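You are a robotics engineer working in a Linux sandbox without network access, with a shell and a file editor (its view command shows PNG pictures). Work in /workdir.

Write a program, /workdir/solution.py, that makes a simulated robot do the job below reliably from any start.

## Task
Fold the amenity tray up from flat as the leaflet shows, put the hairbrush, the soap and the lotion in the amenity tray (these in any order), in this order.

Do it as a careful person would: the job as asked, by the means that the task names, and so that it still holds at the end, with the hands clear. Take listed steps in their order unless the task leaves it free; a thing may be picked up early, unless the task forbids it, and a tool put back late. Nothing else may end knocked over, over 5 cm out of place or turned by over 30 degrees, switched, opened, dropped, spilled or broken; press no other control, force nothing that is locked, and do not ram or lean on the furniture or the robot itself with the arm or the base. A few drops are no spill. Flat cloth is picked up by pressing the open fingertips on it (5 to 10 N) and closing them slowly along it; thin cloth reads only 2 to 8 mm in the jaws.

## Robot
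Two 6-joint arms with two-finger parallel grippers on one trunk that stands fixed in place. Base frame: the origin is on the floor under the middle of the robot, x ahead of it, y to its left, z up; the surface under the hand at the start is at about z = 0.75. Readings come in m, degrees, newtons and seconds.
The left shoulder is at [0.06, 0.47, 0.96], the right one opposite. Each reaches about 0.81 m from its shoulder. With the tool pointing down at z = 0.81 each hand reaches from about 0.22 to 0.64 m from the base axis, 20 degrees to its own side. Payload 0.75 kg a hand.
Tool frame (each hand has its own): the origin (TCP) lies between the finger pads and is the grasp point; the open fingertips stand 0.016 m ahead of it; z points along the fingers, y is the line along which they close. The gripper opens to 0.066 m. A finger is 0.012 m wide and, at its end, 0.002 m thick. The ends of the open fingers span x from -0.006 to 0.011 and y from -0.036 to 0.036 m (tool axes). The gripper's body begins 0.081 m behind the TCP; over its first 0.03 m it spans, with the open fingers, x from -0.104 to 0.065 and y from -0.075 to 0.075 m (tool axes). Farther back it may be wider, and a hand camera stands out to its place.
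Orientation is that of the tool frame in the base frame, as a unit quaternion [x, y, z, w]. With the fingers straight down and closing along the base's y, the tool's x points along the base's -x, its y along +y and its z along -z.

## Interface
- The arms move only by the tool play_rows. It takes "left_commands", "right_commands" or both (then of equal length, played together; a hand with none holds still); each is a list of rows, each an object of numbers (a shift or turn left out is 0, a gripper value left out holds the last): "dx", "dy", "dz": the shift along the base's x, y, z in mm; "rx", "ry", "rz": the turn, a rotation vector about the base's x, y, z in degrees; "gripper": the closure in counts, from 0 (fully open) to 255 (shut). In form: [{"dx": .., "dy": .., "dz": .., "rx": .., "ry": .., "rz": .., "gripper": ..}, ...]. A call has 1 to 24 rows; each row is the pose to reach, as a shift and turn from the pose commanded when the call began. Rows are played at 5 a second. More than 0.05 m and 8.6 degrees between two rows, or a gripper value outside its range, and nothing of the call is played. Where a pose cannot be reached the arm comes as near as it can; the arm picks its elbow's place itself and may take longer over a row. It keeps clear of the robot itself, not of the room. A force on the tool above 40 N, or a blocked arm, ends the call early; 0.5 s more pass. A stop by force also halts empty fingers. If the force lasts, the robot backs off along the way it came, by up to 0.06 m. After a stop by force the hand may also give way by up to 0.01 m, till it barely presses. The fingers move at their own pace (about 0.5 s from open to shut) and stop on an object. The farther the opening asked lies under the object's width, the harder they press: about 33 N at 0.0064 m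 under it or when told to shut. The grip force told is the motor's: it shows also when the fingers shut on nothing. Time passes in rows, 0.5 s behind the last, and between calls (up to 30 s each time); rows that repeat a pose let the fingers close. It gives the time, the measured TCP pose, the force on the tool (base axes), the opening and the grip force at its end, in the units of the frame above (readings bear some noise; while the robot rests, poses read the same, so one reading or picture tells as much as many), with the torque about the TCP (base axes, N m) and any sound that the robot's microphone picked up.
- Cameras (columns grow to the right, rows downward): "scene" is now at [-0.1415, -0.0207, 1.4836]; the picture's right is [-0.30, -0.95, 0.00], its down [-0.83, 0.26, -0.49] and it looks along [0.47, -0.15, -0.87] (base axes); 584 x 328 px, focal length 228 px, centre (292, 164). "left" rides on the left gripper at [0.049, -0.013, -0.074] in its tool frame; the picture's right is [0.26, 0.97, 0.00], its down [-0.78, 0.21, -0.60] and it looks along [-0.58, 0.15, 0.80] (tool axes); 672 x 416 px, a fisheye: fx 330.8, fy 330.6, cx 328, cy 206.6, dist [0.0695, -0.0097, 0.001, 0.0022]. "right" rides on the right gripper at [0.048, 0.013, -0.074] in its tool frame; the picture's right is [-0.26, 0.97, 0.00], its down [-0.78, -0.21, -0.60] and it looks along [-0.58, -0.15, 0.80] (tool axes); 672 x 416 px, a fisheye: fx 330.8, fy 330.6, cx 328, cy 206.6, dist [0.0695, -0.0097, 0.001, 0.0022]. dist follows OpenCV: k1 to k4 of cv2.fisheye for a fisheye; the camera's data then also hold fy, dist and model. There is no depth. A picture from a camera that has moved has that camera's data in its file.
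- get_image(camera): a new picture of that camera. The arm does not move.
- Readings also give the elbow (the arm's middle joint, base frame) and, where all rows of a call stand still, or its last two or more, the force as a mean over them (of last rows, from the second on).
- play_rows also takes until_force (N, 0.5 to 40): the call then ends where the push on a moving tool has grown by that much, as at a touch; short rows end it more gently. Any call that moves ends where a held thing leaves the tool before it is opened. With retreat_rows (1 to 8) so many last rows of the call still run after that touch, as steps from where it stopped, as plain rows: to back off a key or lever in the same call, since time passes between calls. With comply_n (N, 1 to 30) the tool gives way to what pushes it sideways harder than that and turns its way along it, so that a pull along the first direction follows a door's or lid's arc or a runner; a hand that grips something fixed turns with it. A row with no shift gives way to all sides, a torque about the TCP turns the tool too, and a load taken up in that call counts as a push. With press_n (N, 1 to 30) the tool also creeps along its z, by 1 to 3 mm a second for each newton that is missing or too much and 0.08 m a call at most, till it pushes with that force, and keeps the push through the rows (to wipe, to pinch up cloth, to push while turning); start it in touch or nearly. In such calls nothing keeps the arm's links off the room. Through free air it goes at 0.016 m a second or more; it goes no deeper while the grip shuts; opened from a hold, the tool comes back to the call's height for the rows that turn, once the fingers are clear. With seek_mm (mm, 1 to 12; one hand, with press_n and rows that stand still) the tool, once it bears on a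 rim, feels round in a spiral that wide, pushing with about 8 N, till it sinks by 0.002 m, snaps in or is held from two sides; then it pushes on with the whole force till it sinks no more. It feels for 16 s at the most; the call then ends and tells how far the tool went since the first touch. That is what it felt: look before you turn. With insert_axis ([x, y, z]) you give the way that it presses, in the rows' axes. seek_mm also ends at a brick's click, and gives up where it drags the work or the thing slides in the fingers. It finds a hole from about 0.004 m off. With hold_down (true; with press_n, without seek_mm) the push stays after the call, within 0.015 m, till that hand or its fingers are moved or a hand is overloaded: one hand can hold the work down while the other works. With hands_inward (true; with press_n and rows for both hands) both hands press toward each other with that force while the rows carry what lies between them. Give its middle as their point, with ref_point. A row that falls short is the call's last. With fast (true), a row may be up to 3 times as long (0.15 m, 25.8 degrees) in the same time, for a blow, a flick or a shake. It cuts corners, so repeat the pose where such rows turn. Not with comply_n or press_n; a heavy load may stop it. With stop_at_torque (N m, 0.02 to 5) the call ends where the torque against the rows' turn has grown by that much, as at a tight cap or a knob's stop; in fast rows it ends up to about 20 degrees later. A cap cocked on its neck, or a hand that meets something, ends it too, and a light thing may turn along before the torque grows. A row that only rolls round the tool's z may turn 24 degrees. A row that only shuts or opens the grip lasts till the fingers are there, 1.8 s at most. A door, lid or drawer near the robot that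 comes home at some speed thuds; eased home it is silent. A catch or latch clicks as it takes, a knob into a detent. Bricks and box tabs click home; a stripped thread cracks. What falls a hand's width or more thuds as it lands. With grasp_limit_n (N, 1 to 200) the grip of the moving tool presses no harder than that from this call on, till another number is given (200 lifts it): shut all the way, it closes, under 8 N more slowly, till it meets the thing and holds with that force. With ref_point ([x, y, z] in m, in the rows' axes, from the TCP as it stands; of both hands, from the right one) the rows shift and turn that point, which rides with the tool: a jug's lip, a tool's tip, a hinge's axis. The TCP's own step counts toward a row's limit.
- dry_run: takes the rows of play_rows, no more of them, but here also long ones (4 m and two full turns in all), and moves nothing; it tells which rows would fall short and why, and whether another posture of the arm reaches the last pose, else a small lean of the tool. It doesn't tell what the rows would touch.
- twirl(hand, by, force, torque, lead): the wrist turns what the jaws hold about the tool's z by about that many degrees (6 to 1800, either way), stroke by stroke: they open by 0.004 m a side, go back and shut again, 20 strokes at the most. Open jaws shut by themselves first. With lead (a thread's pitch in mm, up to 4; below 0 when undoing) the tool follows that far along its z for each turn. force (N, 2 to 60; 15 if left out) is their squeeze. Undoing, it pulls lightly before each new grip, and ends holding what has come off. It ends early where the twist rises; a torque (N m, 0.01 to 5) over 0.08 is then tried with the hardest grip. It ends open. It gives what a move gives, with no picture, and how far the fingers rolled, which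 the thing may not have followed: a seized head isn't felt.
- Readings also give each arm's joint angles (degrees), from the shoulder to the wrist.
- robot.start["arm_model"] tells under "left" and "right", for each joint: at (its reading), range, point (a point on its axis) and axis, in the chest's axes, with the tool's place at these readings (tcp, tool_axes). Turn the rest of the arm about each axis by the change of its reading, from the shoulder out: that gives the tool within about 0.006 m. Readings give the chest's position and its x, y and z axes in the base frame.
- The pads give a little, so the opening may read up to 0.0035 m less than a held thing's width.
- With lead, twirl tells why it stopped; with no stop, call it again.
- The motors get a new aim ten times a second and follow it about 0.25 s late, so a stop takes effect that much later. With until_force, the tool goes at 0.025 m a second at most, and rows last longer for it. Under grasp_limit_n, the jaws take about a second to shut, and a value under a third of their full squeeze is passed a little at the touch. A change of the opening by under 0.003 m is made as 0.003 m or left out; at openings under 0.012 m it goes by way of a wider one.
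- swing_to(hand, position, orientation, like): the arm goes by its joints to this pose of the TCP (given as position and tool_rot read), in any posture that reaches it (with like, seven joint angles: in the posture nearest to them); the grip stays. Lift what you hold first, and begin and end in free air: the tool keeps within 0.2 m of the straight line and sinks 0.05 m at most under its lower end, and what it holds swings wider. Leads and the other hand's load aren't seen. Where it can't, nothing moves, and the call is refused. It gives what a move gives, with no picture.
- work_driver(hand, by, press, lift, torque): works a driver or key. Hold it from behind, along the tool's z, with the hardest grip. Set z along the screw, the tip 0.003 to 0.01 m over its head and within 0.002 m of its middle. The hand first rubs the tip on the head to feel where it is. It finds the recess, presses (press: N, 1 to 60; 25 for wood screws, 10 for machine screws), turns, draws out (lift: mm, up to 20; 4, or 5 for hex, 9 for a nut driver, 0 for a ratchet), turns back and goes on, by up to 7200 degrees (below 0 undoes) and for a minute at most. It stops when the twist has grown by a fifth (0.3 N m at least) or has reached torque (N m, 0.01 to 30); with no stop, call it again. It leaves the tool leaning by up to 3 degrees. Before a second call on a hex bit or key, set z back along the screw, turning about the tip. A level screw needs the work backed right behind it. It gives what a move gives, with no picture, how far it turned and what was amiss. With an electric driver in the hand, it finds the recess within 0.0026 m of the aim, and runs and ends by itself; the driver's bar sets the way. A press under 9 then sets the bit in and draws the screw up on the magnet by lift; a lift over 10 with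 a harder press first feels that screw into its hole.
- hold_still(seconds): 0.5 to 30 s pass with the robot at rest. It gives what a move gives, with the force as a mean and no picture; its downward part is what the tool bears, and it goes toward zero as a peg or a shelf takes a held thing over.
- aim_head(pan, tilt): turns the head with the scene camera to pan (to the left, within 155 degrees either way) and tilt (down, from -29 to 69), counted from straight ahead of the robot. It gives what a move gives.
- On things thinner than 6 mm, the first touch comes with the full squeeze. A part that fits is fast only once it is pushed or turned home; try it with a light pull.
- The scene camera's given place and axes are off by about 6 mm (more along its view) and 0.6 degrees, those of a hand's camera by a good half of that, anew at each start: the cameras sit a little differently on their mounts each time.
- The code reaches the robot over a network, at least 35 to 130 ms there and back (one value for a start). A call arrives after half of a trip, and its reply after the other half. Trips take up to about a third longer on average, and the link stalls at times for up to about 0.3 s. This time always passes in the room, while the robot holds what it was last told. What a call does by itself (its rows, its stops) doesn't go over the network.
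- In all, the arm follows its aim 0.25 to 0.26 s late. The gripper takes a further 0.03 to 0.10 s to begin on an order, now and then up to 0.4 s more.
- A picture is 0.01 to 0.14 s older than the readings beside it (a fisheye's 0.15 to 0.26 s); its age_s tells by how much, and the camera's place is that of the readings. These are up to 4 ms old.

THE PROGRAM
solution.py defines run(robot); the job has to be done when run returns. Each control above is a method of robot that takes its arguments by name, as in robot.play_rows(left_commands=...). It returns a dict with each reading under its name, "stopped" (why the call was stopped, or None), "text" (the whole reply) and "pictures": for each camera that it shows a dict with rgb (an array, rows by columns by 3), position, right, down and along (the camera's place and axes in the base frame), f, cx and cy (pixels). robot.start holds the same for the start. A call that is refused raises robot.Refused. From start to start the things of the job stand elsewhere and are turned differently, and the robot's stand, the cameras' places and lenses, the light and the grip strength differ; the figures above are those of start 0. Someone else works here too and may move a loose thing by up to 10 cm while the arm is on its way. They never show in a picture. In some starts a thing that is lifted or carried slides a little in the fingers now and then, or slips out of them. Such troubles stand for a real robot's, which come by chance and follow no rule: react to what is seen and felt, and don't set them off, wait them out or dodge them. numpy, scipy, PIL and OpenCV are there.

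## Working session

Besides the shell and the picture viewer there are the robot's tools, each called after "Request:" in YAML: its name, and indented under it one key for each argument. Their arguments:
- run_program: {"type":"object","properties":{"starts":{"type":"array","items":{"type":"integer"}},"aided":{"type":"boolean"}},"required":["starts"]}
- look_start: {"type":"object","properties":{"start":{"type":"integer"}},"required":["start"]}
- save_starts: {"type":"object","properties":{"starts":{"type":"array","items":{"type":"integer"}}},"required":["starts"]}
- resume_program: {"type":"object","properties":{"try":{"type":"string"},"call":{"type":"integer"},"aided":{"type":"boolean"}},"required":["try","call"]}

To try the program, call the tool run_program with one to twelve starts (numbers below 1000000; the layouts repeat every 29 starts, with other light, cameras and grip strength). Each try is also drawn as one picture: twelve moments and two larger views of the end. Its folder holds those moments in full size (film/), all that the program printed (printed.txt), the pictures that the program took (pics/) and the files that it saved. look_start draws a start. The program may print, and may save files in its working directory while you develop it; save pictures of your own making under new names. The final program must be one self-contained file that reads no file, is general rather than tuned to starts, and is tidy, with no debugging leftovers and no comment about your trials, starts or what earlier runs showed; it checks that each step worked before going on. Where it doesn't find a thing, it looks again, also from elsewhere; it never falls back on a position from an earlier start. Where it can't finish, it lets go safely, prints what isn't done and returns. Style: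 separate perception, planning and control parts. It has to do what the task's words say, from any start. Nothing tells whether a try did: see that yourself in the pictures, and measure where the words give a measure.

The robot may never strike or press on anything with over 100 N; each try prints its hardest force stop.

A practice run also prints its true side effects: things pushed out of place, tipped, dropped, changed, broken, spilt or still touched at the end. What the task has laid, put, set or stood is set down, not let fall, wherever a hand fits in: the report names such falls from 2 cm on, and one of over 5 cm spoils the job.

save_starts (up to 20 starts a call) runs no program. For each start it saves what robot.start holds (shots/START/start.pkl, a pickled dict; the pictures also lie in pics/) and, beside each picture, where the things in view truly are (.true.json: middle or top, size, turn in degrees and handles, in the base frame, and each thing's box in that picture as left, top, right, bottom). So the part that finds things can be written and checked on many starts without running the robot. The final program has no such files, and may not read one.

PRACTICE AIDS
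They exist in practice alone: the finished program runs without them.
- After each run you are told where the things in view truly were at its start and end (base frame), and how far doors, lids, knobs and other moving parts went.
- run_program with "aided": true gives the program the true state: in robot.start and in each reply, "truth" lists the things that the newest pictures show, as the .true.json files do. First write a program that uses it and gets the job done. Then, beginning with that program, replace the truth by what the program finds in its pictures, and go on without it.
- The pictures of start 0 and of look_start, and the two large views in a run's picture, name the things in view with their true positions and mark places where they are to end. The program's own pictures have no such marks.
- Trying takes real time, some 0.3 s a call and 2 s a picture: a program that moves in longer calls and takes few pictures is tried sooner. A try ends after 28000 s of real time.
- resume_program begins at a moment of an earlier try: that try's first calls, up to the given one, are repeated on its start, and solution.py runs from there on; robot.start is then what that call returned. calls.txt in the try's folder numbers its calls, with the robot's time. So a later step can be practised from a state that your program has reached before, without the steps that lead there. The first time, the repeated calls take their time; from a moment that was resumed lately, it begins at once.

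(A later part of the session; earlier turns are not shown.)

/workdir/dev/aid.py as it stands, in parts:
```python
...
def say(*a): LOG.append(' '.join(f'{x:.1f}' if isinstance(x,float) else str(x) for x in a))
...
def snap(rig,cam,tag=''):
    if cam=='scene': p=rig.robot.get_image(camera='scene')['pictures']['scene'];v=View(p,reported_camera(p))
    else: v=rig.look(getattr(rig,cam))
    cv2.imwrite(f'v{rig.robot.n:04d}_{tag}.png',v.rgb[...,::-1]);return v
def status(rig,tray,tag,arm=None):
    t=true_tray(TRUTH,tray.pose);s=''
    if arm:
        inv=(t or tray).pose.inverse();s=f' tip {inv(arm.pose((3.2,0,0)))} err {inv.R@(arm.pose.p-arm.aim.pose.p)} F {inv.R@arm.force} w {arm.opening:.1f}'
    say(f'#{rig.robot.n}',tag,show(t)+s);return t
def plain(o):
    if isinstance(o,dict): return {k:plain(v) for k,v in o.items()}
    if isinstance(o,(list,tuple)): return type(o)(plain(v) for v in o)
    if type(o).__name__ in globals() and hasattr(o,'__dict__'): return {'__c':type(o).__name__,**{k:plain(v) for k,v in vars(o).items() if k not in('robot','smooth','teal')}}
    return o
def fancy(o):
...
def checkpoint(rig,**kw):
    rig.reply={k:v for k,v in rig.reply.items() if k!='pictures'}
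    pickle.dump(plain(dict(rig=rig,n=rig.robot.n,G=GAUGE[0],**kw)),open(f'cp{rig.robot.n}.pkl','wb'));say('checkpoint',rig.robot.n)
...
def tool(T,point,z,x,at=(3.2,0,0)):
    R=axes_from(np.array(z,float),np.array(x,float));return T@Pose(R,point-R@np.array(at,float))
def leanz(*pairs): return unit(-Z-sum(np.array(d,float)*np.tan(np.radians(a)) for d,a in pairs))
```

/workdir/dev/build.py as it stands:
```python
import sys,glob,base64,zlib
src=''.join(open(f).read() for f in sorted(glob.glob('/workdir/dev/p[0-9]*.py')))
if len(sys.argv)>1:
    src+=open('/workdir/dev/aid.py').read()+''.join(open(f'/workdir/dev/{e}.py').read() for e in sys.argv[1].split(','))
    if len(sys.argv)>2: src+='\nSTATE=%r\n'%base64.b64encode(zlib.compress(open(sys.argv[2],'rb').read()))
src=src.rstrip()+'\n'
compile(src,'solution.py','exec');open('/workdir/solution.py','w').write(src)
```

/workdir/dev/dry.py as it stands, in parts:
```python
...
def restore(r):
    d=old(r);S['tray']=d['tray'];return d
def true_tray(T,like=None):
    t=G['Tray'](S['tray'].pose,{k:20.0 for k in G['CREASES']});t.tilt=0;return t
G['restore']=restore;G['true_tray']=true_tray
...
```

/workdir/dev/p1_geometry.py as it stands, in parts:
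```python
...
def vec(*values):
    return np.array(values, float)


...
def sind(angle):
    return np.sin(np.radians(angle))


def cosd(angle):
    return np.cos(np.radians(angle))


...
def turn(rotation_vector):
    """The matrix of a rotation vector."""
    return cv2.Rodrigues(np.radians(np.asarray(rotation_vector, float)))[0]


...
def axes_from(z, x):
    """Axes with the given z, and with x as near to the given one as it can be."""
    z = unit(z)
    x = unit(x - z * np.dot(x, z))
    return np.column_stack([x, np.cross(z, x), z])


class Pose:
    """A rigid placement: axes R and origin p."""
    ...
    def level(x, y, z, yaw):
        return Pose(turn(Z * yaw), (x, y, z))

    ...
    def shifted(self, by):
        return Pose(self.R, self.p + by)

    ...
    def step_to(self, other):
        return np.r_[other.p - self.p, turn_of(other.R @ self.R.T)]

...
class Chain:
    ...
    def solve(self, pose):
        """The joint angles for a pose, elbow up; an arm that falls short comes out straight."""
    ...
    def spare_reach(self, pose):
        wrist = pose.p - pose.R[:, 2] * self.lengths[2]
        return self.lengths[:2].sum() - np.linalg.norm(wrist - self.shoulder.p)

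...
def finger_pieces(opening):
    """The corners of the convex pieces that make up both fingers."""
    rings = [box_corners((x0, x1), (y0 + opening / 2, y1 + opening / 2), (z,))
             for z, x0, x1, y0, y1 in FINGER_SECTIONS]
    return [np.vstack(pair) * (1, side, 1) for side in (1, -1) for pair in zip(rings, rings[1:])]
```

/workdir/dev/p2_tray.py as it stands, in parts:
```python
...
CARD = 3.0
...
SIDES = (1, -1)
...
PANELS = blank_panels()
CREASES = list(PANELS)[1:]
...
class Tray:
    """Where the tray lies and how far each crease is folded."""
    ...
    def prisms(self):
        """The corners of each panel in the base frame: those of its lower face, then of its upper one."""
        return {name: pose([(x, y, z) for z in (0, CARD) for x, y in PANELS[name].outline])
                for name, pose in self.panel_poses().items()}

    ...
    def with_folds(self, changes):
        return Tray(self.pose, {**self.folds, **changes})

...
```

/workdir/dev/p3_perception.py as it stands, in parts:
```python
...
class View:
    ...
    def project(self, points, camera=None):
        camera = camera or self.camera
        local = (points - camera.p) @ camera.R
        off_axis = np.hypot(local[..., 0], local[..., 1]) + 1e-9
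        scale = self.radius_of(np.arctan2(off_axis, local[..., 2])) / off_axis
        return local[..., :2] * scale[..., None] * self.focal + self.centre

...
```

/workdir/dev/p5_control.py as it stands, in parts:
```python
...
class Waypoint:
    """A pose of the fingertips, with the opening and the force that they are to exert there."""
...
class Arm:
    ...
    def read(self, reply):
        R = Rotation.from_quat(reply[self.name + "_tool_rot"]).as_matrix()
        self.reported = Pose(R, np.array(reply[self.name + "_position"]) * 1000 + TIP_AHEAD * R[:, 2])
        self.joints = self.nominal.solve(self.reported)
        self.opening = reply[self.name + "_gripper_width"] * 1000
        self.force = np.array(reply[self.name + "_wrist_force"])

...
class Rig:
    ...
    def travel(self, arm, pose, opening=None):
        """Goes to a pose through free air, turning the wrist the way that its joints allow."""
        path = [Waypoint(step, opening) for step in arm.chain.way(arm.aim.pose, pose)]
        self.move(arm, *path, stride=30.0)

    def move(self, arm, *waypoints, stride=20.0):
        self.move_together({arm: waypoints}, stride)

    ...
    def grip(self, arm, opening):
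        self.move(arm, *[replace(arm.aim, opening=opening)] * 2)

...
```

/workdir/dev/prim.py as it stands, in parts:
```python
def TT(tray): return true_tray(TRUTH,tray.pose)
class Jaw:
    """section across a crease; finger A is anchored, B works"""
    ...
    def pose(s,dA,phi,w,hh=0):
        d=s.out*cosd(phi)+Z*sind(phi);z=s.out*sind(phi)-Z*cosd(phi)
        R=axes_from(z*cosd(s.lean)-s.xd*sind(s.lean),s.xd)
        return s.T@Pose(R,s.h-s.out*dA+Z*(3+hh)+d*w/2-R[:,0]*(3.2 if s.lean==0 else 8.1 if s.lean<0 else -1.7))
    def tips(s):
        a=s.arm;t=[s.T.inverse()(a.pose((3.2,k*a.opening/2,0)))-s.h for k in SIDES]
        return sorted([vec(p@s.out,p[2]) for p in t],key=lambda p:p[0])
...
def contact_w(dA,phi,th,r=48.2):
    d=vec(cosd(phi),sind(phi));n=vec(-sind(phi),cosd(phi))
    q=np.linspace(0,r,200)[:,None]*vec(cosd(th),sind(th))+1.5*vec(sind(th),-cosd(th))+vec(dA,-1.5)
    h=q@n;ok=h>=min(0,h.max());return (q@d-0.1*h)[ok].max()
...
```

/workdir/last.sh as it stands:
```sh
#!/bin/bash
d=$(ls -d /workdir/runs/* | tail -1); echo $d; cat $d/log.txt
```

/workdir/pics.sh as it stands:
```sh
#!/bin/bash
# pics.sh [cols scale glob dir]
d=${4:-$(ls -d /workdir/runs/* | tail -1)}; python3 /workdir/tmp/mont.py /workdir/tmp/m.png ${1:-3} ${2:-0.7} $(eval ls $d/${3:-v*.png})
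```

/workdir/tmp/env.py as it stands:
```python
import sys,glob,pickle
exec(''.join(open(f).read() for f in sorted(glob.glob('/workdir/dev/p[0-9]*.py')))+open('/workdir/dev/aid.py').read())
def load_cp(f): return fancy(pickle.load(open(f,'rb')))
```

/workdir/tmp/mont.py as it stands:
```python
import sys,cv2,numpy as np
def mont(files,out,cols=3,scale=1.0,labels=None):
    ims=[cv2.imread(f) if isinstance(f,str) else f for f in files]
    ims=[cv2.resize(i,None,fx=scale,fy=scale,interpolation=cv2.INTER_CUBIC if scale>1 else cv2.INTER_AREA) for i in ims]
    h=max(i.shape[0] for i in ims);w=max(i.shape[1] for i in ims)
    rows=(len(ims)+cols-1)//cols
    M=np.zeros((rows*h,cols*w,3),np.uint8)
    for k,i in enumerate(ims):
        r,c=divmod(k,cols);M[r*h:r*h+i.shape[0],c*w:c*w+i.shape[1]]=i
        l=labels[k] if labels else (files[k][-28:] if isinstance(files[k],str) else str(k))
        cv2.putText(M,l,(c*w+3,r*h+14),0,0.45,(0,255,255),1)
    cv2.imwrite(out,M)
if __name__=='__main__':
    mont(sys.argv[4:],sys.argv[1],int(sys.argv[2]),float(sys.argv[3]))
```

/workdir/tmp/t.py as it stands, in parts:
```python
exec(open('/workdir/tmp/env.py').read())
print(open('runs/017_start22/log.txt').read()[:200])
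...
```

```bash
cd /workdir; ./last.sh
```

```text
/workdir/runs/030_start22
  shut ang 0.8 A [-7.5  3.7] B [47.8  0.8] w 55.4 G 2.5 N 36 F [-1.4 -1.1 20.9] [-0.9 -0.  -0.1] 0
  th 17 phi 12 w 54.9 ang 17.3 A [-7.2  3.9] B [45.6 14.3] w 53.8 G 10.9 N 41 F [ 5.8  7.  33.2] [-0.8 -0.  -0. ] 0
  th 34 phi 27 w 53.6 ang 34.4 A [-7.1  4.5] B [39.9 27.6] w 52.4 G 8.1 N 22 F [ 4.7  6.2 23. ] [-0.8 -0.1 -0. ] 0
  th 57 phi 34 w 48.7 ang 42.1 A [-5.4  4.6] B [36.1 32.7] w 50.1 G 10.1 N 22 F [ 7.3  8.9 26.6] [-0.8 -0.1 -0. ] 0
  th 86 phi 34 w 32.9 ang 13.5 A [-1.5  4.5] B [21.9 20.4] w 28.3 G 0.1 N 22 F [ 6.6  8.1 24.8] [ 2.2 -0.7 -0.3] 12
  th 100 phi 34 w 22.2 ang 13.5 A [-1.6  4.3] B [13.  14.2] w 17.6 G 0.1 N 22 F [ 6.4  8.5 25.7] [ 2.2 -0.7 -0.3] 12
  open ang 12.9 A [-14.    4.9] B [40.6 40.2] w 65.0 G 0.1 N 16 F [-3.7 -3.5  7.6] [16.  -3.9  0.6] 10
  back ang 13.0 A [-8.4  6.3] B [57.7  6.3] w 66.1 G 0.2 N 0 F [-3.3 -2.7 -1.3] [13.1 -2.7 -0.7] 0
checkpoint 179
  down ang 13.0 A [-16.1   3.8] B [49.7  3.4] w 65.8 G 0.0 F [ 2.3  1.5 19.4] [0. 0. 0.] 0
  shut ang 13.9 A [-14.6   3.8] B [46.4  4. ] w 61.0 G 7.4 F [ 5.4  5.5 21.3] [-1.2  0.   0.1] 0
  th 71 phi 16 w 38.8 ang 31.4 A [-9.5  4.4] B [32.8 17.2] w 44.2 G 20.5 F [ 7.7  9.7 24.8] [ 9.8 -3.4  0.3] 0
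  th 125 phi 35 w 11.9 ang 49.4 A [-19.2   4.6] B [16.9 30.1] w 44.2 G 20.4 F [ 9.4 14.9 34.9] [18.8 -7.8  0.3] 0
  #186 stops so far: 1, the hardest at 40 N | stopped in row 2 (left hand): the force on the tool passed its limit at 40 N (the readings are from after the stop); the commanded pose is now the measured one
(120,34),(134,36)],fresh=False,chunk=12,N=20);checkpoint(rig,tray=tray)
    ~~~~~~^^^^^^^^^^^^^^^^^^^^^^^^^^^^^^^^^^^^^^^^^^^^^^^^^^^^^^^^^^^^^^^^^^^^^^^^^^^^^^^^^^^^^^^^^^^^^^^^^^^^^^^^^^
  File "solution.py", line 869, in stroke
    rig.move(L,*[W(p,w,max(0,w-sq(a))) for a,p in pts[i:i+chunk] for w in [contact_w(dA,p,a,r)]]);a,p=pts[i:i+chunk][-1];rep(f'th {a:.0f} phi {p:.0f} w {contact_w(dA,p,a,r):.1f}')
    ~~~~~~~~^^^^^^^^^^^^^^^^^^^^^^^^^^^^^^^^^^^^^^^^^^^^^^^^^^^^^^^^^^^^^^^^^^^^^^^^^^^^^^^^^^^^^
  File "solution.py", line 669, in move
    self.move_together({arm: waypoints}, stride)
    ~~~~~~~~~~~~~~~~~~^^^^^^^^^^^^^^^^^^^^^^^^^^
  File "solution.py", line 694, in move_together
    raise Setback(stop)
<run_path>.Setback: stopped in row 2 (left hand): the force on the tool passed its limit at 40 N (the readings are from after the stop); the commanded pose is now the measured one
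```

```bash
cd /workdir
cat >> dev/prim.py <<'E'
def fold(rig,J,tray,key,th0,r=48.2,top=134,phimax=46,fresh=False,chunk=6):
    L=J.arm;dA=min(40,63.5-r*cosd(th0)-1.5*sind(th0));W=lambda phi,w,cmd,hh=0:Waypoint(J.pose(dA,phi,w,hh),cmd,-J.N*Z)
    def rep(tag):
        t=TT(tray);A,B=J.tips();say(f'  {tag} ang',*[t.folds[k] for k in key],'A',A,'B',B,f'w {L.opening:.1f} G',rig.reply['left_grasp_force'],f'N {J.N:.0f} F',J.T.R.T@L.force,J.T.step_to(t.pose)[[0,1,5]],t.tilt)
    flat=th0<6;phi0=-3 if th0<25 else 0;J.N=0
    if fresh: rig.travel(L,J.pose(dA,phi0,66,75),66);snap(rig,'left')
    rig.move(L,W(phi0,66,66,8));rig.move(L,W(phi0,66,66),stride=3);J.N=27 if th0<30 else 20;rig.move(L,W(phi0,66,66),stride=10)
    w=contact_w(dA,phi0,th0,r)
    if flat:
        rig.move(L,W(phi0,w,w-4));J.N=36;dA-=2;rig.move(L,W(phi0,w-2,w-9));dA=L.opening-r+0.7;cmd=L.opening-6.5
    else: rig.move(L,W(phi0,w,w-3.5));cmd=99
    rep('shut');e=r*sind(th0-phi0)-dA*sind(phi0);pts=[];p=phi0;a=th0
    while a-p<38 and p<phimax:
        p+=2.5;a=p+np.degrees(np.arcsin((e+dA*sind(p))/r));pts.append((a,p))
    if a-p>=36:
        pe=float(np.interp(dA,[18,36],[42,33]));a1=min(top,pe+84+max(0,dA-18)*1.0);n=int((a1-a)/4)+1
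        pts+=[(b,min(pe,max(p,b-42)) if pe>p else p) for b in np.linspace(a,a1,n+1)[1:]]
    for i in range(0,len(pts),chunk):
        rows=[]
        for a,p in pts[i:i+chunk]:
            J.N=np.interp(p,[-3,0,14,30],[38,41,41,24]) if flat else np.interp(a-th0,[0,30],[27 if th0<30 else 20,21]);w=contact_w(dA,p,a,r)-0.5;rows.append(W(p,w,max(0,min(cmd,w-3.5-max(0,a-110)/10))))
        rig.move(L,*rows);rep(f'th {a:.0f} phi {p:.0f} w {w:.1f}')
    w0=L.opening;J.N=14;rig.move(L,W(p,w0+1,w0+1),stride=30);J.N=0;rig.move(L,W(p,w0+4,w0+4,1),*[W(p,w,w,2) for w in np.linspace(w0+4,66,int((66-w0)/8)+2)[1:]]);rep('open')
    rig.move(L,W(0,66,66,3));rep('back')
E
cat > dev/x14.py <<'E'
def experiment(robot):
    d=restore(robot);rig,tray=d['rig'],d['tray'];L=rig.left
    snap(rig,'left');side=1;key=('wall',side);J=Jaw(L,TT(tray).pose,Y*side*59+X*20,Y*side,X)
    for k in range(4):
        J.T=TT(tray).pose;th=TT(tray).folds[key]
        if th>62: break
        fold(rig,J,tray,[key],th,fresh=k==0,chunk=7);checkpoint(rig,tray=tray)
    rig.move(L,L.aim.pose.shifted(Z*80));snap(rig,'left');status(rig,tray,'off');checkpoint(rig,tray=tray)
E
python3 dev/build.py prim,x14 runs/029_start22/cp163.pkl; python3 dev/dry.py
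```

```text
dry ok
```

Request:
resume_program:
  try: "029_start22"
  call: 163
  aided: true

```text
start 22: the program ran to its end; ended at 387 s after 28 calls; force stops 0; side effects: none; picture: runs/031_start22/film.png
truly, at the start (base frame, m): amenity tray middle [0.337, 0.013, 0.751], turned 85.0 degrees; hairbrush middle [0.303, -0.313, 0.768], turned -116.0 degrees; amenity tray inside top [0.333, 0.013, 0.753], turned 85.0 degrees; soap middle [0.395, -0.314, 0.769], turned -116.0 degrees; lotion middle [0.355, -0.394, 0.795], turned -116.0 degrees; amenity tray front wall middle [0.42, 0.006, 0.751], turned to -0.0 degrees (shut 90.0, open 0.0); amenity tray back wall middle [0.255, 0.02, 0.751], turned to -0.0 degrees (shut 90.0, open 0.0); amenity tray right outer wall middle [0.347, 0.135, 0.751], turned to 0.0 degrees (shut 90.0, open 0.0); amenity tray left outer wall middle [0.328, -0.109, 0.751], turned to 0.0 degrees (shut 90.0, open 0.0); amenity tray right front ear middle [0.429, 0.127, 0.751], turned to 0.0 degrees (shut 90.0, open 0.0); amenity tray right wall top middle [0.349, 0.162, 0.751], turned to -0.0 degrees (shut 90.0, open 0.0); amenity tray left front ear middle [0.409, -0.114, 0.751], turned to -0.0 degrees (shut 90.0, open 0.0); amenity tray right back ear middle [0.266, 0.14, 0.751], turned to -0.0 degrees (shut 90.0, open 0.0); amenity tray left wall top middle [0.325, -0.136, 0.751], turned to -0.0 degrees (shut 90.0, open 0.0); amenity tray left back ear middle [0.246, -0.101, 0.751], turned to 0.0 degrees (shut 90.0, open 0.0); toiletries board middle [0.346, -0.334, 0.754], turned -116.0 degrees
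truly, at the end (base frame, m): amenity tray middle [0.397, 0.141, 0.751], turned 89.0 degrees; hairbrush middle [0.303, -0.313, 0.768], turned -116.0 degrees; amenity tray inside top [0.393, 0.141, 0.753], turned 89.0 degrees; soap middle [0.395, -0.314, 0.769], turned -116.0 degrees; lotion middle [0.355, -0.394, 0.795], turned -116.0 degrees; amenity tray back wall middle [0.33, 0.142, 0.774], turned to 70.1 degrees (shut 90.0, open 0.0); amenity tray right back ear middle [0.333, 0.263, 0.773], turned to -0.3 degrees (shut 90.0, open 0.0); amenity tray left back ear middle [0.328, 0.022, 0.773], turned to -0.4 degrees (shut 90.0, open 0.0); amenity tray right outer wall middle [0.4, 0.263, 0.752], turned to 0.0 degrees (shut 90.0, open 0.0); amenity tray front wall middle [0.467, 0.139, 0.773], turned to 63.7 degrees (shut 90.0, open 0.0); amenity tray right wall top middle [0.401, 0.291, 0.752], turned to 0.0 degrees (shut 90.0, open 0.0); amenity tray left outer wall middle [0.394, 0.018, 0.752], turned to 0.0 degrees (shut 90.0, open 0.0); amenity tray right inner wall middle [0.401, 0.315, 0.762], turned to 27.6 degrees (shut 90.0, open 0.0); amenity tray right front ear middle [0.469, 0.26, 0.772], turned to -1.3 degrees (shut 90.0, open 0.0); amenity tray left wall top middle [0.394, -0.009, 0.752], turned to 0.1 degrees (shut 90.0, open 0.0); amenity tray left front ear middle [0.464, 0.019, 0.772], turned to -1.3 degrees (shut 90.0, open 0.0)
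truly, parts that move: amenity tray front wall turns from 90 (shut) to 0 (open) degrees: -0 at the start, -0 to 79.4 on the way, 63.7 at the end; amenity tray back wall turns from 90 (shut) to 0 (open) degrees: -0 at the start, -0 to 130.5 on the way, 70.1 at the end; amenity tray right outer wall turns from 90 (shut) to 0 (open) degrees: 0 at the start, 0 to 1.6 on the way, 0 at the end; amenity tray left outer wall turns from 90 (shut) to 0 (open) degrees: 0 at the start, 0 to 0.4 on the way, 0 at the end; amenity tray right front ear turns from 90 (shut) to 0 (open) degrees: 0 at the start, -1.3 to 0 on the way, -1.3 at the end; amenity tray right wall top turns from 90 (shut) to 0 (open) degrees: -0 at the start, -0 to 0.1 on the way, 0 at the end; amenity tray left front ear turns from 90 (shut) to 0 (open) degrees: -0 at the start, -1.3 to -0 on the way, -1.3 at the end; amenity tray right back ear turns from 90 (shut) to 0 (open) degrees: -0 at the start, -0.3 to 0.3 on the way, -0.3 at the end
```

```bash
cd /workdir; ./last.sh
```

```text
/workdir/runs/031_start22
  shut ang 0.7 A [-10.3   3.7] B [47.   0.8] w 57.4 G 6.4 N 36 F [-2.  -2.8 21.1] [-0.3  0.   0.1] 0
  th 22 phi 14 w 56.6 ang 21.2 A [-10.2   4.1] B [44.1 17.6] w 56.0 G 11.1 N 40 F [ 6.6  6.8 33.9] [-0.3 -0.1  0.1] 0
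  th 43 phi 32 w 54.6 ang 42.0 A [-10.5   4.5] B [35.6 32.6] w 54.0 G 6.3 N 24 F [ 7.4  7.3 26.6] [-0.4 -0.1  0.1] 0
  th 60 phi 47 w 52.3 ang 57.9 A [-9.5  4.8] B [25.3 41.6] w 50.7 G 5.0 N 24 F [ 6.4  8.4 26.9] [ 0.  -0.1  0. ] 0
  open ang 25.9 A [-11.    6.8] B [33.7 54.6] w 65.5 G 0.1 N 0 F [-2.8 -4.5 -1.6] [0.6 0.  0.6] 10
  back ang 26.2 A [-9.7  6.3] B [55.8  6.8] w 65.5 G 0.1 N 0 F [-2.9 -1.3 -1.9] [ 5.8 -1.2  0.5] 0
checkpoint 178
  shut ang 26.4 A [-19.7   3.6] B [41.6  3.2] w 61.3 G 6.3 N 27 F [ 2.3  2.9 20.6] [-0.9  0.4  0.1] 0
  th 52 phi 18 w 56.5 ang 52.4 A [-19.9   4.1] B [34.  20.4] w 56.3 G 5.8 N 22 F [ 4.8  4.9 22.1] [-0.9  0.3  0.1] 0
  th 78 phi 36 w 49.5 ang 78.4 A [-18.5   4.8] B [20.4 32.2] w 47.6 G 0.8 N 21 F [ 6.9  7.2 23.8] [-0.9  0.2  0.1] 0
  th 104 phi 41 w 33.7 ang 108.6 A [-16.3   4.8] B [ 4.3 22.9] w 27.4 G 0.1 N 21 F [ 6.   7.9 22.2] [-0.8  0.3  0.1] 0
  th 127 phi 41 w 15.8 ang 130.5 A [-14.7   4.8] B [-7.1 11.5] w 10.1 G 0.7 N 21 F [ 6.1  8.  23.8] [-0.1  0.1  0. ] 0
  open ang 70.1 A [-20.2   5.6] B [29.3 49.3] w 66.1 G 0.1 N 0 F [-3.7 -3.8 -2.3] [14.2 -2.7 -0.5] 0
  back ang 70.1 A [-19.5   6.6] B [46.6  6.8] w 66.1 G 0.1 N 0 F [-3.8 -2.  -2. ] [14.2 -2.7 -0.5] 0
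checkpoint 189
#191 off [399.1 138.4 89.0] W 70,64 +(e -0,-1 o 0,0,28) -(e -0,-1 o 0,0,nan)
checkpoint 191
```

```bash
cd /workdir; ls runs/031_start22/film; ./pics.sh 3 0.8 'film/0[3-9]*.png film/1*.png'; python3 -c "
from PIL import Image;print(Image.open('/workdir/tmp/m.png').size)"
```

```text
00_331s.png
01_331s.png
02_349s.png
03_349s.png
04_349s.png
05_349s.png
06_368s.png
07_368s.png
08_368s.png
09_368s.png
10_387s.png
11_387s.png
(1536, 960)ls: cannot access 'film/1*.png': No such file or directory
```

View /workdir/tmp/m.png

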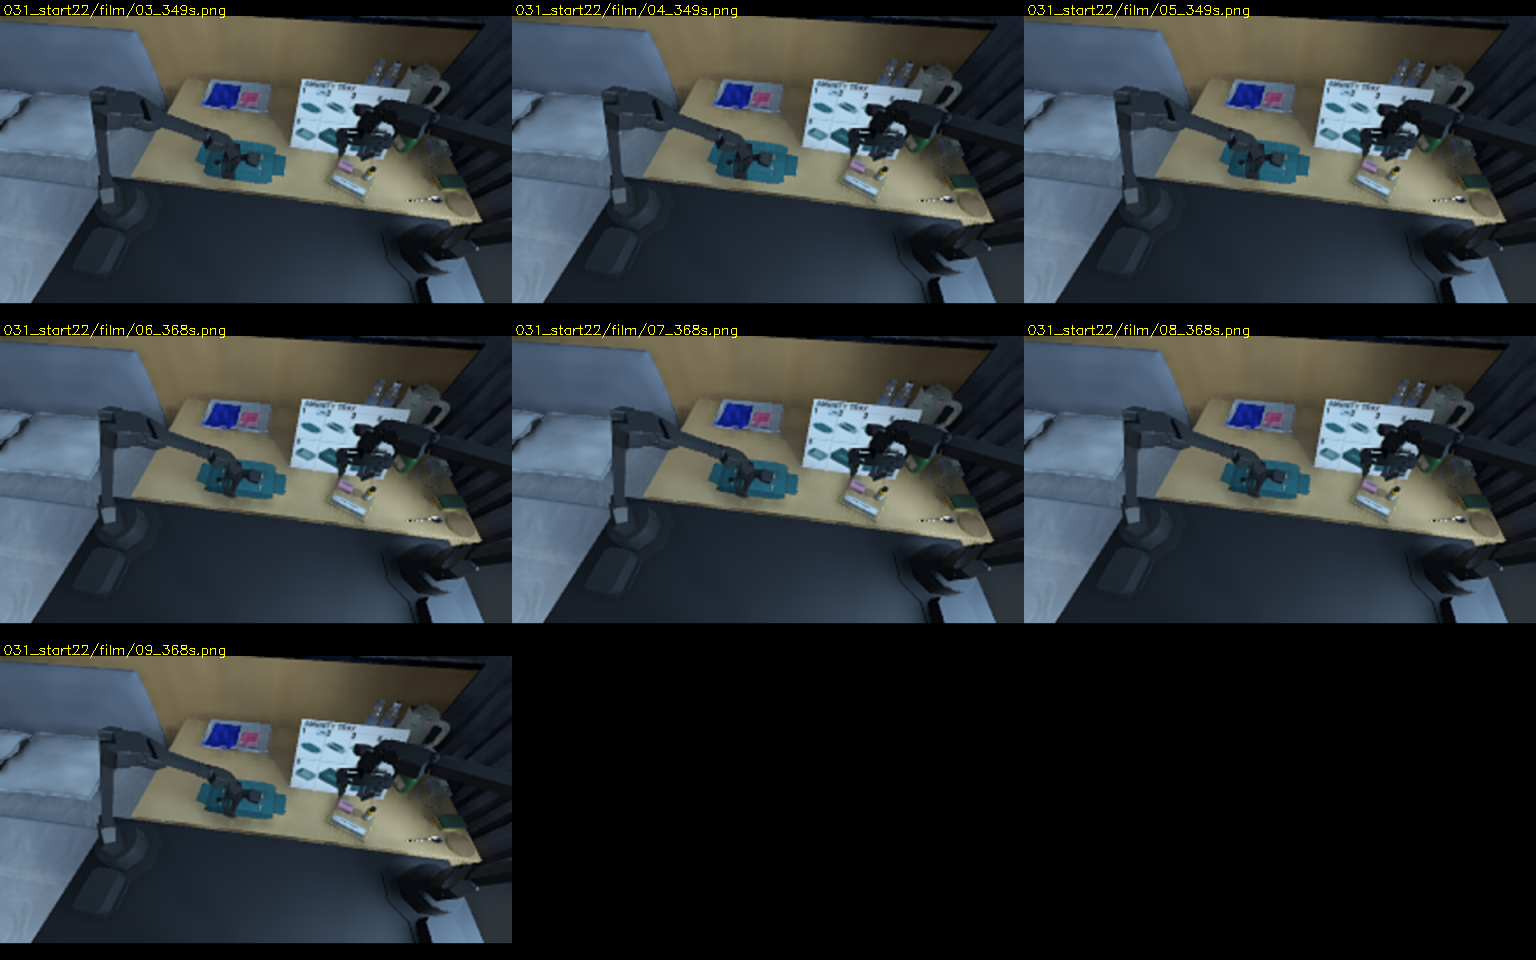

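```bash
cd /workdir
cat > dev/x15.py <<'E'
def experiment(robot):
    d=restore(robot);rig,tray=d['rig'],d['tray'];L,R=rig.left,rig.right
    c=vec(380,130,960)
    A=axes_from(leanz((-Y,45)),-Y);RP=Pose(A,c+vec(0,-230,0)-A@R.mount.p)
    rig.travel(R,RP,66)
    for x,w in((-Y,66),(-Y,0),(-X,0),(Y,0)):
        rig.travel(L,Pose(axes_from(-Z,x),c-Z*90),w);rig.grip(L,w);v=snap(rig,'right');VIEWS.append(plain(dict(v=v,P=L.pose,w=L.opening)))
E
python3 dev/build.py prim,x15 runs/031_start22/cp191.pkl; python3 dev/dry.py
```

```text
dry ok
```

Request:
resume_program:
  try: "031_start22"
  call: 191
  aided: true

```text
start 22: the program ran to its end; ended at 413 s after 14 calls; force stops 0; side effects: none; picture: runs/032_start22/film.png
truly, at the start (base frame, m): amenity tray middle [0.337, 0.013, 0.751], turned 85.0 degrees; hairbrush middle [0.303, -0.313, 0.768], turned -116.0 degrees; amenity tray inside top [0.333, 0.013, 0.753], turned 85.0 degrees; soap middle [0.395, -0.314, 0.769], turned -116.0 degrees; lotion middle [0.355, -0.394, 0.795], turned -116.0 degrees; amenity tray front wall middle [0.42, 0.006, 0.751], turned to -0.0 degrees (shut 90.0, open 0.0); amenity tray back wall middle [0.255, 0.02, 0.751], turned to -0.0 degrees (shut 90.0, open 0.0); amenity tray right outer wall middle [0.347, 0.135, 0.751], turned to 0.0 degrees (shut 90.0, open 0.0); amenity tray left outer wall middle [0.328, -0.109, 0.751], turned to 0.0 degrees (shut 90.0, open 0.0); amenity tray right front ear middle [0.429, 0.127, 0.751], turned to 0.0 degrees (shut 90.0, open 0.0); amenity tray right wall top middle [0.349, 0.162, 0.751], turned to -0.0 degrees (shut 90.0, open 0.0); amenity tray left front ear middle [0.409, -0.114, 0.751], turned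 to -0.0 degrees (shut 90.0, open 0.0); amenity tray right back ear middle [0.266, 0.14, 0.751], turned to -0.0 degrees (shut 90.0, open 0.0); amenity tray left wall top middle [0.325, -0.136, 0.751], turned to -0.0 degrees (shut 90.0, open 0.0); amenity tray left back ear middle [0.246, -0.101, 0.751], turned to 0.0 degrees (shut 90.0, open 0.0); toiletries board middle [0.346, -0.334, 0.754], turned -116.0 degrees
truly, at the end (base frame, m): amenity tray middle [0.397, 0.141, 0.751], turned 89.0 degrees; hairbrush middle [0.303, -0.313, 0.768], turned -116.0 degrees; amenity tray inside top [0.393, 0.141, 0.753], turned 89.0 degrees; soap middle [0.395, -0.314, 0.769], turned -116.0 degrees; lotion middle [0.355, -0.394, 0.795], turned -116.0 degrees; amenity tray back wall middle [0.33, 0.142, 0.774], turned to 70.1 degrees (shut 90.0, open 0.0); amenity tray front wall middle [0.467, 0.139, 0.773], turned to 63.7 degrees (shut 90.0, open 0.0); amenity tray left back ear middle [0.328, 0.022, 0.773], turned to -0.4 degrees (shut 90.0, open 0.0); amenity tray left outer wall middle [0.394, 0.018, 0.752], turned to 0.0 degrees (shut 90.0, open 0.0); amenity tray right back ear middle [0.333, 0.263, 0.773], turned to -0.3 degrees (shut 90.0, open 0.0); amenity tray left front ear middle [0.464, 0.019, 0.772], turned to -1.3 degrees (shut 90.0, open 0.0); amenity tray right outer wall middle [0.4, 0.263, 0.752], turned to 0.0 degrees (shut 90.0, open 0.0); amenity tray right front ear middle [0.469, 0.26, 0.772], turned to -1.3 degrees (shut 90.0, open 0.0); amenity tray left wall top middle [0.394, -0.009, 0.752], turned to 0.1 degrees (shut 90.0, open 0.0); amenity tray left inner wall middle [0.393, -0.036, 0.752], turned to 0.1 degrees (shut 90.0, open 0.0); amenity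 tray right wall top middle [0.401, 0.291, 0.752], turned to 0.0 degrees (shut 90.0, open 0.0)
truly, parts that move: amenity tray front wall turns from 90 (shut) to 0 (open) degrees: -0 at the start, -0 to 79.4 on the way, 63.7 at the end; amenity tray back wall turns from 90 (shut) to 0 (open) degrees: -0 at the start, -0 to 130.5 on the way, 70.1 at the end; amenity tray right outer wall turns from 90 (shut) to 0 (open) degrees: 0 at the start, 0 to 1.6 on the way, 0 at the end; amenity tray left outer wall turns from 90 (shut) to 0 (open) degrees: 0 at the start, 0 to 0.4 on the way, 0 at the end; amenity tray right front ear turns from 90 (shut) to 0 (open) degrees: 0 at the start, -1.3 to 0 on the way, -1.3 at the end; amenity tray right wall top turns from 90 (shut) to 0 (open) degrees: -0 at the start, -0 to 0.1 on the way, 0 at the end; amenity tray left front ear turns from 90 (shut) to 0 (open) degrees: -0 at the start, -1.3 to -0 on the way, -1.3 at the end; amenity tray right back ear turns from 90 (shut) to 0 (open) degrees: -0 at the start, -0.3 to 0.3 on the way, -0.3 at the end
```

```bash
cd /workdir; ./last.sh; cat > tmp/g.py <<'E'
exec(open('/workdir/tmp/env.py').read())
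d=sorted(glob.glob('/workdir/runs/*'))[-1]
out=[]
for k,e in enumerate(fancy(pickle.load(open(d+'/views.pkl','rb')))):
    v,P=e['v'],e['P'];ax=X if k==2 else Y
    u,z=np.meshgrid(np.arange(-120,120,0.5),np.arange(-220,10,0.5))
    pts=P(u[...,None]*ax+z[...,None]*Z);px=v.project(pts).astype(np.float32)
    im=cv2.remap(v.rgb,px[...,0],px[...,1],cv2.INTER_CUBIC);im=(255*(im/255.)**0.5).astype(np.uint8)[...,::-1].copy()
    for a in range(-120,120,20): im[::4,(a+120)*2]=(0,0,255) if a else (0,255,0);cv2.putText(im,str(a),((a+120)*2,10),0,.3,(0,255,255))
    for a in range(-220,10,20): im[(a+220)*2,::4]=(0,0,255);cv2.putText(im,str(a),(0,(a+220)*2),0,.3,(0,255,255))
    out.append(im)
cv2.imwrite('/workdir/tmp/m.png',np.vstack([np.hstack(out[:2]),np.hstack(out[2:])]))
E
python3 tmp/g.py
```

```text
/workdir/runs/032_start22
```

View /workdir/tmp/m.png

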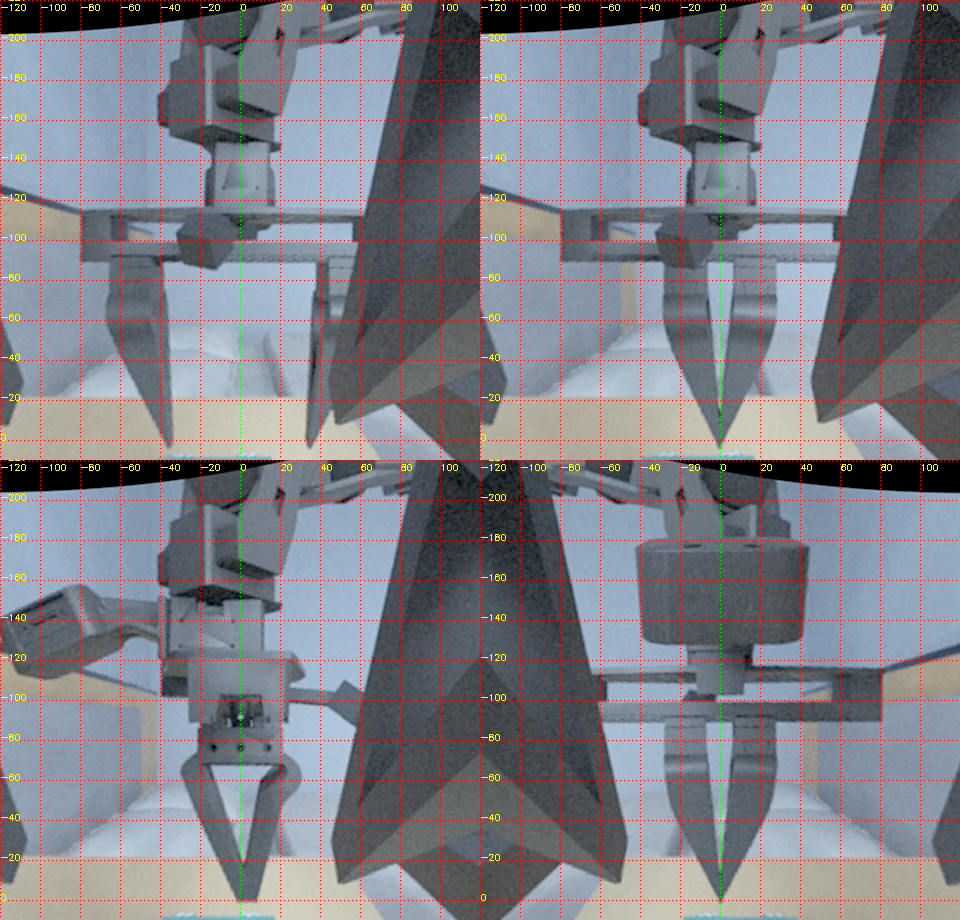

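```bash
cd /workdir
cat > tmp/sim.py <<'E'
exec(open('/workdir/tmp/env.py').read())
import mujoco
def nm(k): return k if isinstance(k,str) else '_'.join(map(str,k))
def build(mu=0.65,muc=0.5):
    assets='';
    def mesh(name,pts):
        nonlocal assets;assets+=f'<mesh name="{name}" vertex="{" ".join("%.5f"%v for v in (pts/1000).ravel())}"/>';return name
    def body(k):
        P=PANELS[k];s=''
        pts=np.array([(x,y,z) for z in(0,CARD) for x,y in P.outline])
        s+=f'<geom type="mesh" mesh="{mesh(nm(k),pts)}" density="300" friction="{muc}"/>'
        if k!='floor': s+=f'<joint name="{nm(k)}" pos="{" ".join(map(str,P.hinge/1000))}" axis="{P.outward[1]} {-P.outward[0]} 0" armature="2e-5" damping="2e-3"/>'
        for c in CREASES:
            if PANELS[c].parent==k and not (c[0]!='wall' and c[1]<0): s+=body(c)
        return f'<body name="{nm(k)}">{s}</body>'
    f=''
    for side,n in((1,'A'),(-1,'B')):
        g=''.join(f'<geom type="mesh" mesh="{mesh(n+str(i),p)}" friction="{mu}" priority="1" contype="2" conaffinity="1"/>' for i,p in enumerate(finger_pieces(0)[(0 if side>0 else 4):][:4]))
        f+=f'<body><joint name="{n}" type="slide" axis="0 {side} 0" armature="1" damping="100"/>{g}</body>'
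    xml=f'''<mujoco><option timestep="0.001" integrator="implicitfast" cone="elliptic" impratio="5"/><default><geom solref="0.004 1"/></default><asset>@</asset><worldbody><geom type="plane" size="1 1 .1" pos="0 0 -0.0001" friction="0.5"/>{body('floor')}
    <body gravcomp="1"><joint name="x" type="slide" axis="1 0 0" damping="200" armature="2"/><joint name="z" type="slide" axis="0 0 1" damping="200" armature="2"/><joint name="r" axis="0 1 0" damping="5" armature=".05"/>
    <inertial pos="0 0 0" mass=".1" diaginertia="1e-3 1e-3 1e-3"/><body pos="0 -0.0032 0" xyaxes="0 1 0 1 0 0">{f}</body></body></worldbody>
    <actuator><position joint="x" kp="3000"/><position joint="z" kp="3000"/><position joint="r" kp="100"/><position joint="A" kp="2500"/><position joint="B" kp="2500"/></actuator>
    <contact><exclude body1="floor" body2="wall_1"/><exclude body1="floor" body2="wall_-1"/><exclude body1="floor" body2="outer_1"/><exclude body1="outer_1" body2="inner_1"/></contact></mujoco>'''
    return mujoco.MjModel.from_xml_string(xml.replace('@',assets))
KEYS=[('wall',1),('wall',-1),('ear',1,1),('ear',1,-1),('outer',1),('top',1),('inner',1)]
def simulate(path,init=(67,67,75,75,0,0,28),mu=0.65,muc=0.5,ks=(190,190,42,42,118,113,112),err=(0,0),speed=60):
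    """path rows: (xB,zB,psi,w[,cmd]) with B's inner tip corner"""
    m=build(mu,muc);d=mujoco.MjData(m);J=[m.joint(nm(k)).qposadr[0] for k in KEYS];G=[m.joint(k).qposadr[0] for k in 'xzrAB']
    k=np.array(ks)*0.004/190;rest=np.array(init,float);d.qpos[J]=np.radians(rest)
    def q(r): x,z,psi,w=r[:4];c=r[4] if len(r)>4 else w;return vec((x+err[0]+w/2*cosd(psi))/1000,(z+err[1]-w/2*sind(psi))/1000,np.radians(psi),c/2000,c/2000)
    d.qpos[G]=q(path[0]);out=[]
    for a,b in zip(path,path[1:]):
        qa,qb=q(a),q(b);n=int(max(250,np.abs((qb-qa)*(1,1,.05,2,2)).max()*1e6/speed));fm=0
        for s in range(n+150):
            d.ctrl[:]=qa+(qb-qa)*min(1,s/n);th=np.degrees(d.qpos[J])
            rest=np.minimum(np.maximum(rest,th-np.clip(8+0.41*th,14,55)),th+8);d.qfrc_applied[J]=-k*(th-rest);mujoco.mj_step(m,d);fm=max(fm,np.hypot(*d.qfrc_constraint[G[:2]]))
        out.append((th.copy(),d.qpos[G].copy(),fm))
    return out
def draw(out,name='/workdir/tmp/m.png',cols=5):
    ims=[];S=1.7
    for th,g,fm in out:
        im=np.full((int(125*S),int(200*S),3),255,np.uint8);px=lambda P:np.int32(np.c_[(P[:,0]-25)*S,(120-P[:,2])*S]*8)
        t=Tray(Pose()).with_folds(dict(zip(KEYS,th)))
        for kk,P in t.prisms().items():
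            if kk=='floor' or (kk[0]!='wall' and kk[1]>0): cv2.fillConvexPoly(im,cv2.convexHull(px(P)),(0,160,255) if kk[0]=='ear' else (140,110,0),cv2.LINE_AA,3)
        H=Pose(turn(Y*np.degrees(g[2]))@np.array([[0,1,0],[1,0,0],[0,0,-1.]]),(g[0]*1000,0,g[1]*1000))
        for P in finger_pieces((g[3]+g[4])*1000): cv2.polylines(im,[cv2.convexHull(px(H(P)))],True,(0,0,0),1,cv2.LINE_AA,3)
        cv2.putText(im,'W%.0f e%.0f o%.0f t%.0f i%.0f F%.0f'%(th[0],th[2],*th[4:],fm),(3,12),0,.42,(0,0,200));im[:,-1]=0;im[-1]=0;ims.append(im)
    ims+=[ims[0]*0]*(-len(ims)%cols);cv2.imwrite(name,np.vstack([np.hstack(ims[i:i+cols]) for i in range(0,len(ims),cols)]))
E
cat > tmp/s1.py <<'E'
exec(open('/workdir/tmp/sim.py').read())
path=[(215,6,45,0),(190,6,45,0),(170,22,45,0),(155,40,45,10),(138,55,45,25),(120,66,42,36),(100,72,38,40),(85,72,33,42),(72,66,28,42),(63,56,25,41),(63,42,15,38),(69,30,8,31),(79,22,3,21),(90,20,0,10),(90,20,0,10,3)]
t=time.time();o=simulate(path);print(time.time()-t);draw(o)
E
python3 tmp/s1.py
```

```text
0.28599119186401367
```

View /workdir/tmp/m.png

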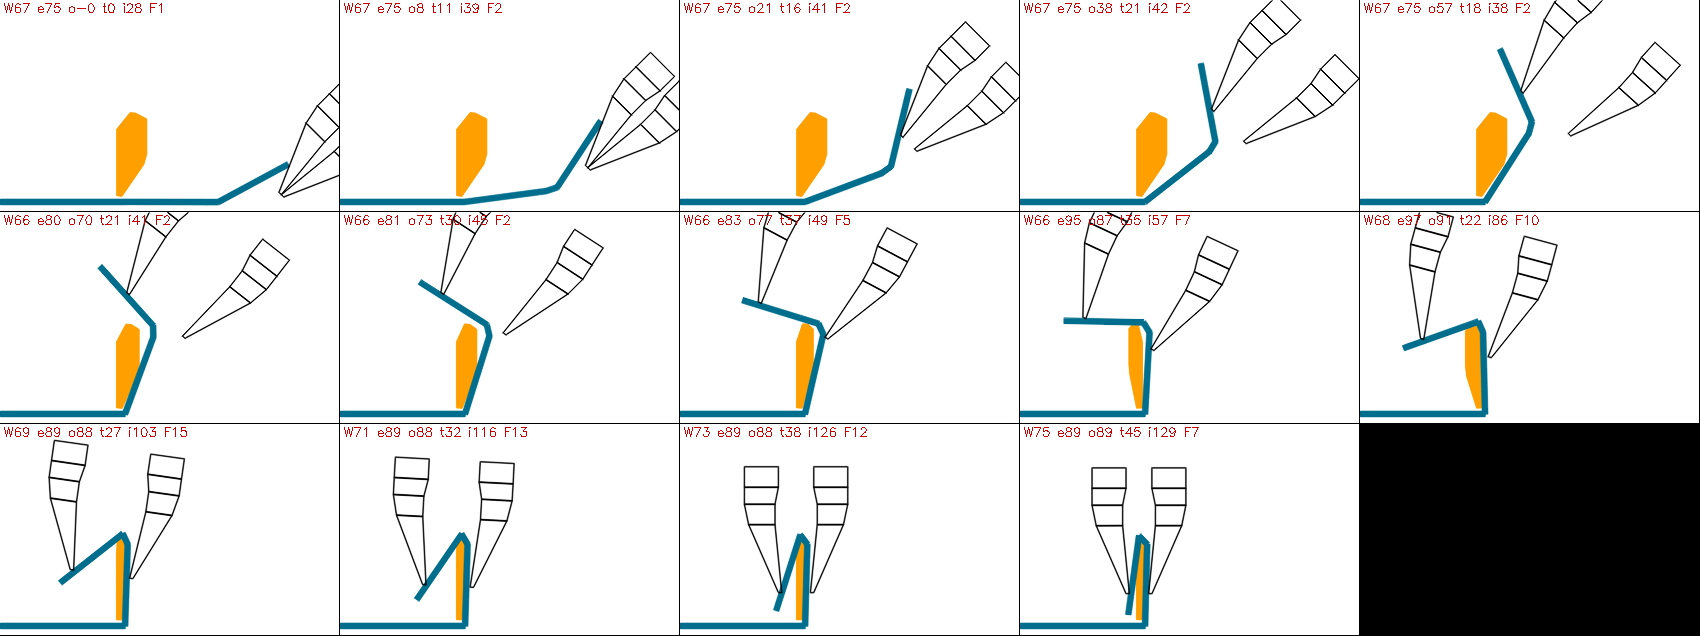

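```bash
cd /workdir; cat >> dev/prim.py <<'E'
def hold(rig,T,x,lean=35,N=20):
    R=rig.right;P=lambda h:tool(T,vec(x,0,3+h),leanz((-X,lean)),-X,at=(8.1,0,0))
    rig.travel(R,P(110),0);rig.move(R,P(10));rig.move(R,P(0),stride=4);rig.move(R,Waypoint(P(0),0,-N*Z),stride=8)
def ear(rig,tray,side,wall,top=135,rho=32):
    L=rig.left;T=TT(tray).pose
    u=vec(0,side*cosd(wall),sind(wall));n=vec(0,-side*sind(wall),cosd(wall));h=vec(95,side*59,1.5)+u*24
    P=lambda a,up=0:tool(T,h+rho*(X*cosd(a)+n*sind(a))+u*up,-u,-X)
    rig.travel(L,P(-35,70),0);rig.move(L,P(-35))
    for a0,a1 in((-35,45),(45,top-21)):
        rig.move(L,*[P(a) for a in np.linspace(a0,a1,9)[1:]]);status(rig,tray,f'ear {a1}',L)
    rig.move(L,P(top-45),P(top-80),P(top-80,60));status(rig,tray,'done',L)
def rollpose(T,x,z,psi,w,y=0,xd=Y):
    return tool(T,vec(x+w/2*cosd(psi),y,z-w/2*sind(psi)),leanz((X,psi)),xd)
E
cat > dev/x16.py <<'E'
def experiment(robot):
    d=restore(robot);rig,tray=d['rig'],d['tray'];L,R=rig.left,rig.right
    snap(rig,'left');t=TT(tray);T=t.pose
    rig.travel(L,tool(T,vec(130,0,130),-Z,-X),0)
    hold(rig,T,-45);snap(rig,'right');status(rig,tray,'held',R)
    for side in SIDES: ear(rig,tray,side,t.folds['wall',side])
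    snap(rig,'right');checkpoint(rig,tray=tray);T=TT(tray).pose
    path=[(215,6,45,0),(190,6,45,0),(170,22,45,0),(155,40,45,10),(138,55,45,25),(120,66,42,36),(100,72,38,40),(85,72,33,42),(72,66,28,42),(63,56,25,41),(63,42,15,38),(69,32,8,31),(79,28,3,21),(90,27,0,10)]
    rig.travel(L,rollpose(T,215,80,45,0),0);snap(rig,'left')
    for k,r in enumerate(path):
        rig.move(L,Waypoint(rollpose(T,*r),max(0,r[3]-(3 if k>9 else 0))),stride=7);status(rig,tray,str(r),L)
        if k in(7,10,13): snap(rig,'right');checkpoint(rig,tray=tray)
    rig.grip(L,0);status(rig,tray,'shut',L)
    for N in(8,16,24): rig.move(L,Waypoint(rollpose(T,90,22,0,10),0,-N*Z),stride=5);status(rig,tray,f'push {N}',L)
    snap(rig,'right');checkpoint(rig,tray=tray)
    rig.move(L,Waypoint(rollpose(T,90,22,0,10),0));rig.grip(L,40);status(rig,tray,'open',L);snap(rig,'right')
E
python3 dev/build.py prim,x16 runs/031_start22/cp191.pkl; python3 dev/dry.py
```

```text
Traceback (most recent call last):
  File "solution.py", line 778, in run
    try: experiment(Spy(robot))
         ~~~~~~~~~~^^^^^^^^^^^^
  File "solution.py", line 933, in experiment
    for side in SIDES: ear(rig,tray,side,t.folds['wall',side])
                       ~~~^^^^^^^^^^^^^^^^^^^^^^^^^^^^^^^^^^^^
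  File "solution.py", line 922, in ear
    rig.travel(L,P(-35,70),0);rig.move(L,P(-35))
    ~~~~~~~~~~^^^^^^^^^^^^^^^
  File "solution.py", line 666, in travel
    self.move(arm, *path, stride=30.0)
    ~~~~~~~~~^^^^^^^^^^^^^^^^^^^^^^^^^
  File "solution.py", line 669, in move
    self.move_together({arm: waypoints}, stride)
    ~~~~~~~~~~~~~~~~~~^^^^^^^^^^^^^^^^^^^^^^^^^^
  File "solution.py", line 676, in move_together
    raise Setback(f"the {arm.name} arm cannot follow the path")
sol.Setback: the left arm cannot follow the path
```

```bash
cd /workdir; sed -i "s/{k:20.0 for k in G\['CREASES'\]}/{k:(float(os.environ.get('W',67)) if k[0]=='wall' else 20.0) for k in G['CREASES']}/" dev/dry.py; python3 dev/dry.py
```

```text
Traceback (most recent call last):
  File "solution.py", line 778, in run
    try: experiment(Spy(robot))
         ~~~~~~~~~~^^^^^^^^^^^^
  File "solution.py", line 933, in experiment
    for side in SIDES: ear(rig,tray,side,t.folds['wall',side])
                       ~~~^^^^^^^^^^^^^^^^^^^^^^^^^^^^^^^^^^^^
  File "solution.py", line 922, in ear
    rig.travel(L,P(-35,70),0);rig.move(L,P(-35))
    ~~~~~~~~~~^^^^^^^^^^^^^^^
  File "solution.py", line 666, in travel
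    self.move(arm, *path, stride=30.0)
    ~~~~~~~~~^^^^^^^^^^^^^^^^^^^^^^^^^
  File "solution.py", line 669, in move
    self.move_together({arm: waypoints}, stride)
    ~~~~~~~~~~~~~~~~~~^^^^^^^^^^^^^^^^^^^^^^^^^^
  File "solution.py", line 676, in move_together
    raise Setback(f"the {arm.name} arm cannot follow the path")
sol.Setback: the left arm cannot follow the path
```

```bash
cd /workdir; cat > tmp/t.py <<'E'
exec(open('/workdir/tmp/env.py').read())
d=load_cp('/workdir/runs/031_start22/cp191.pkl');L=d['rig'].left;T=Pose.level(399,138,750,89);print(L.chain.limits.T)
for side in SIDES:
    wall=67;u=vec(0,side*cosd(wall),sind(wall));n=vec(0,-side*sind(wall),cosd(wall));h=vec(95,side*59,1.5)+u*24
    for up in(0,70):
        p=tool(T,h+32*(X*cosd(-35)+n*sind(-35))+u*up,-u,-X);print(side,up,L.chain.solve(p),L.chain.spare_reach(p))
E
python3 tmp/t.py
```

```text
[[-175. -104.    2. -175. -105. -175.]
 [ 175.   70.  178.  175.  126.  175.]]
1 0 [  50.7   14.9  139.5  -61.7   19.8 -162.2] 339.27495457606926
1 70 [ 55.4  -0.3 141.1 -39.6  30.9 178. ] 347.0574467470121
-1 0 [ 23.1  54.2  60.3   6.1  87.5 112.7] 53.75551847144186
-1 70 [ 22.1  55.9  44.1   5.9 102.  113.8] 24.109936384187677
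```

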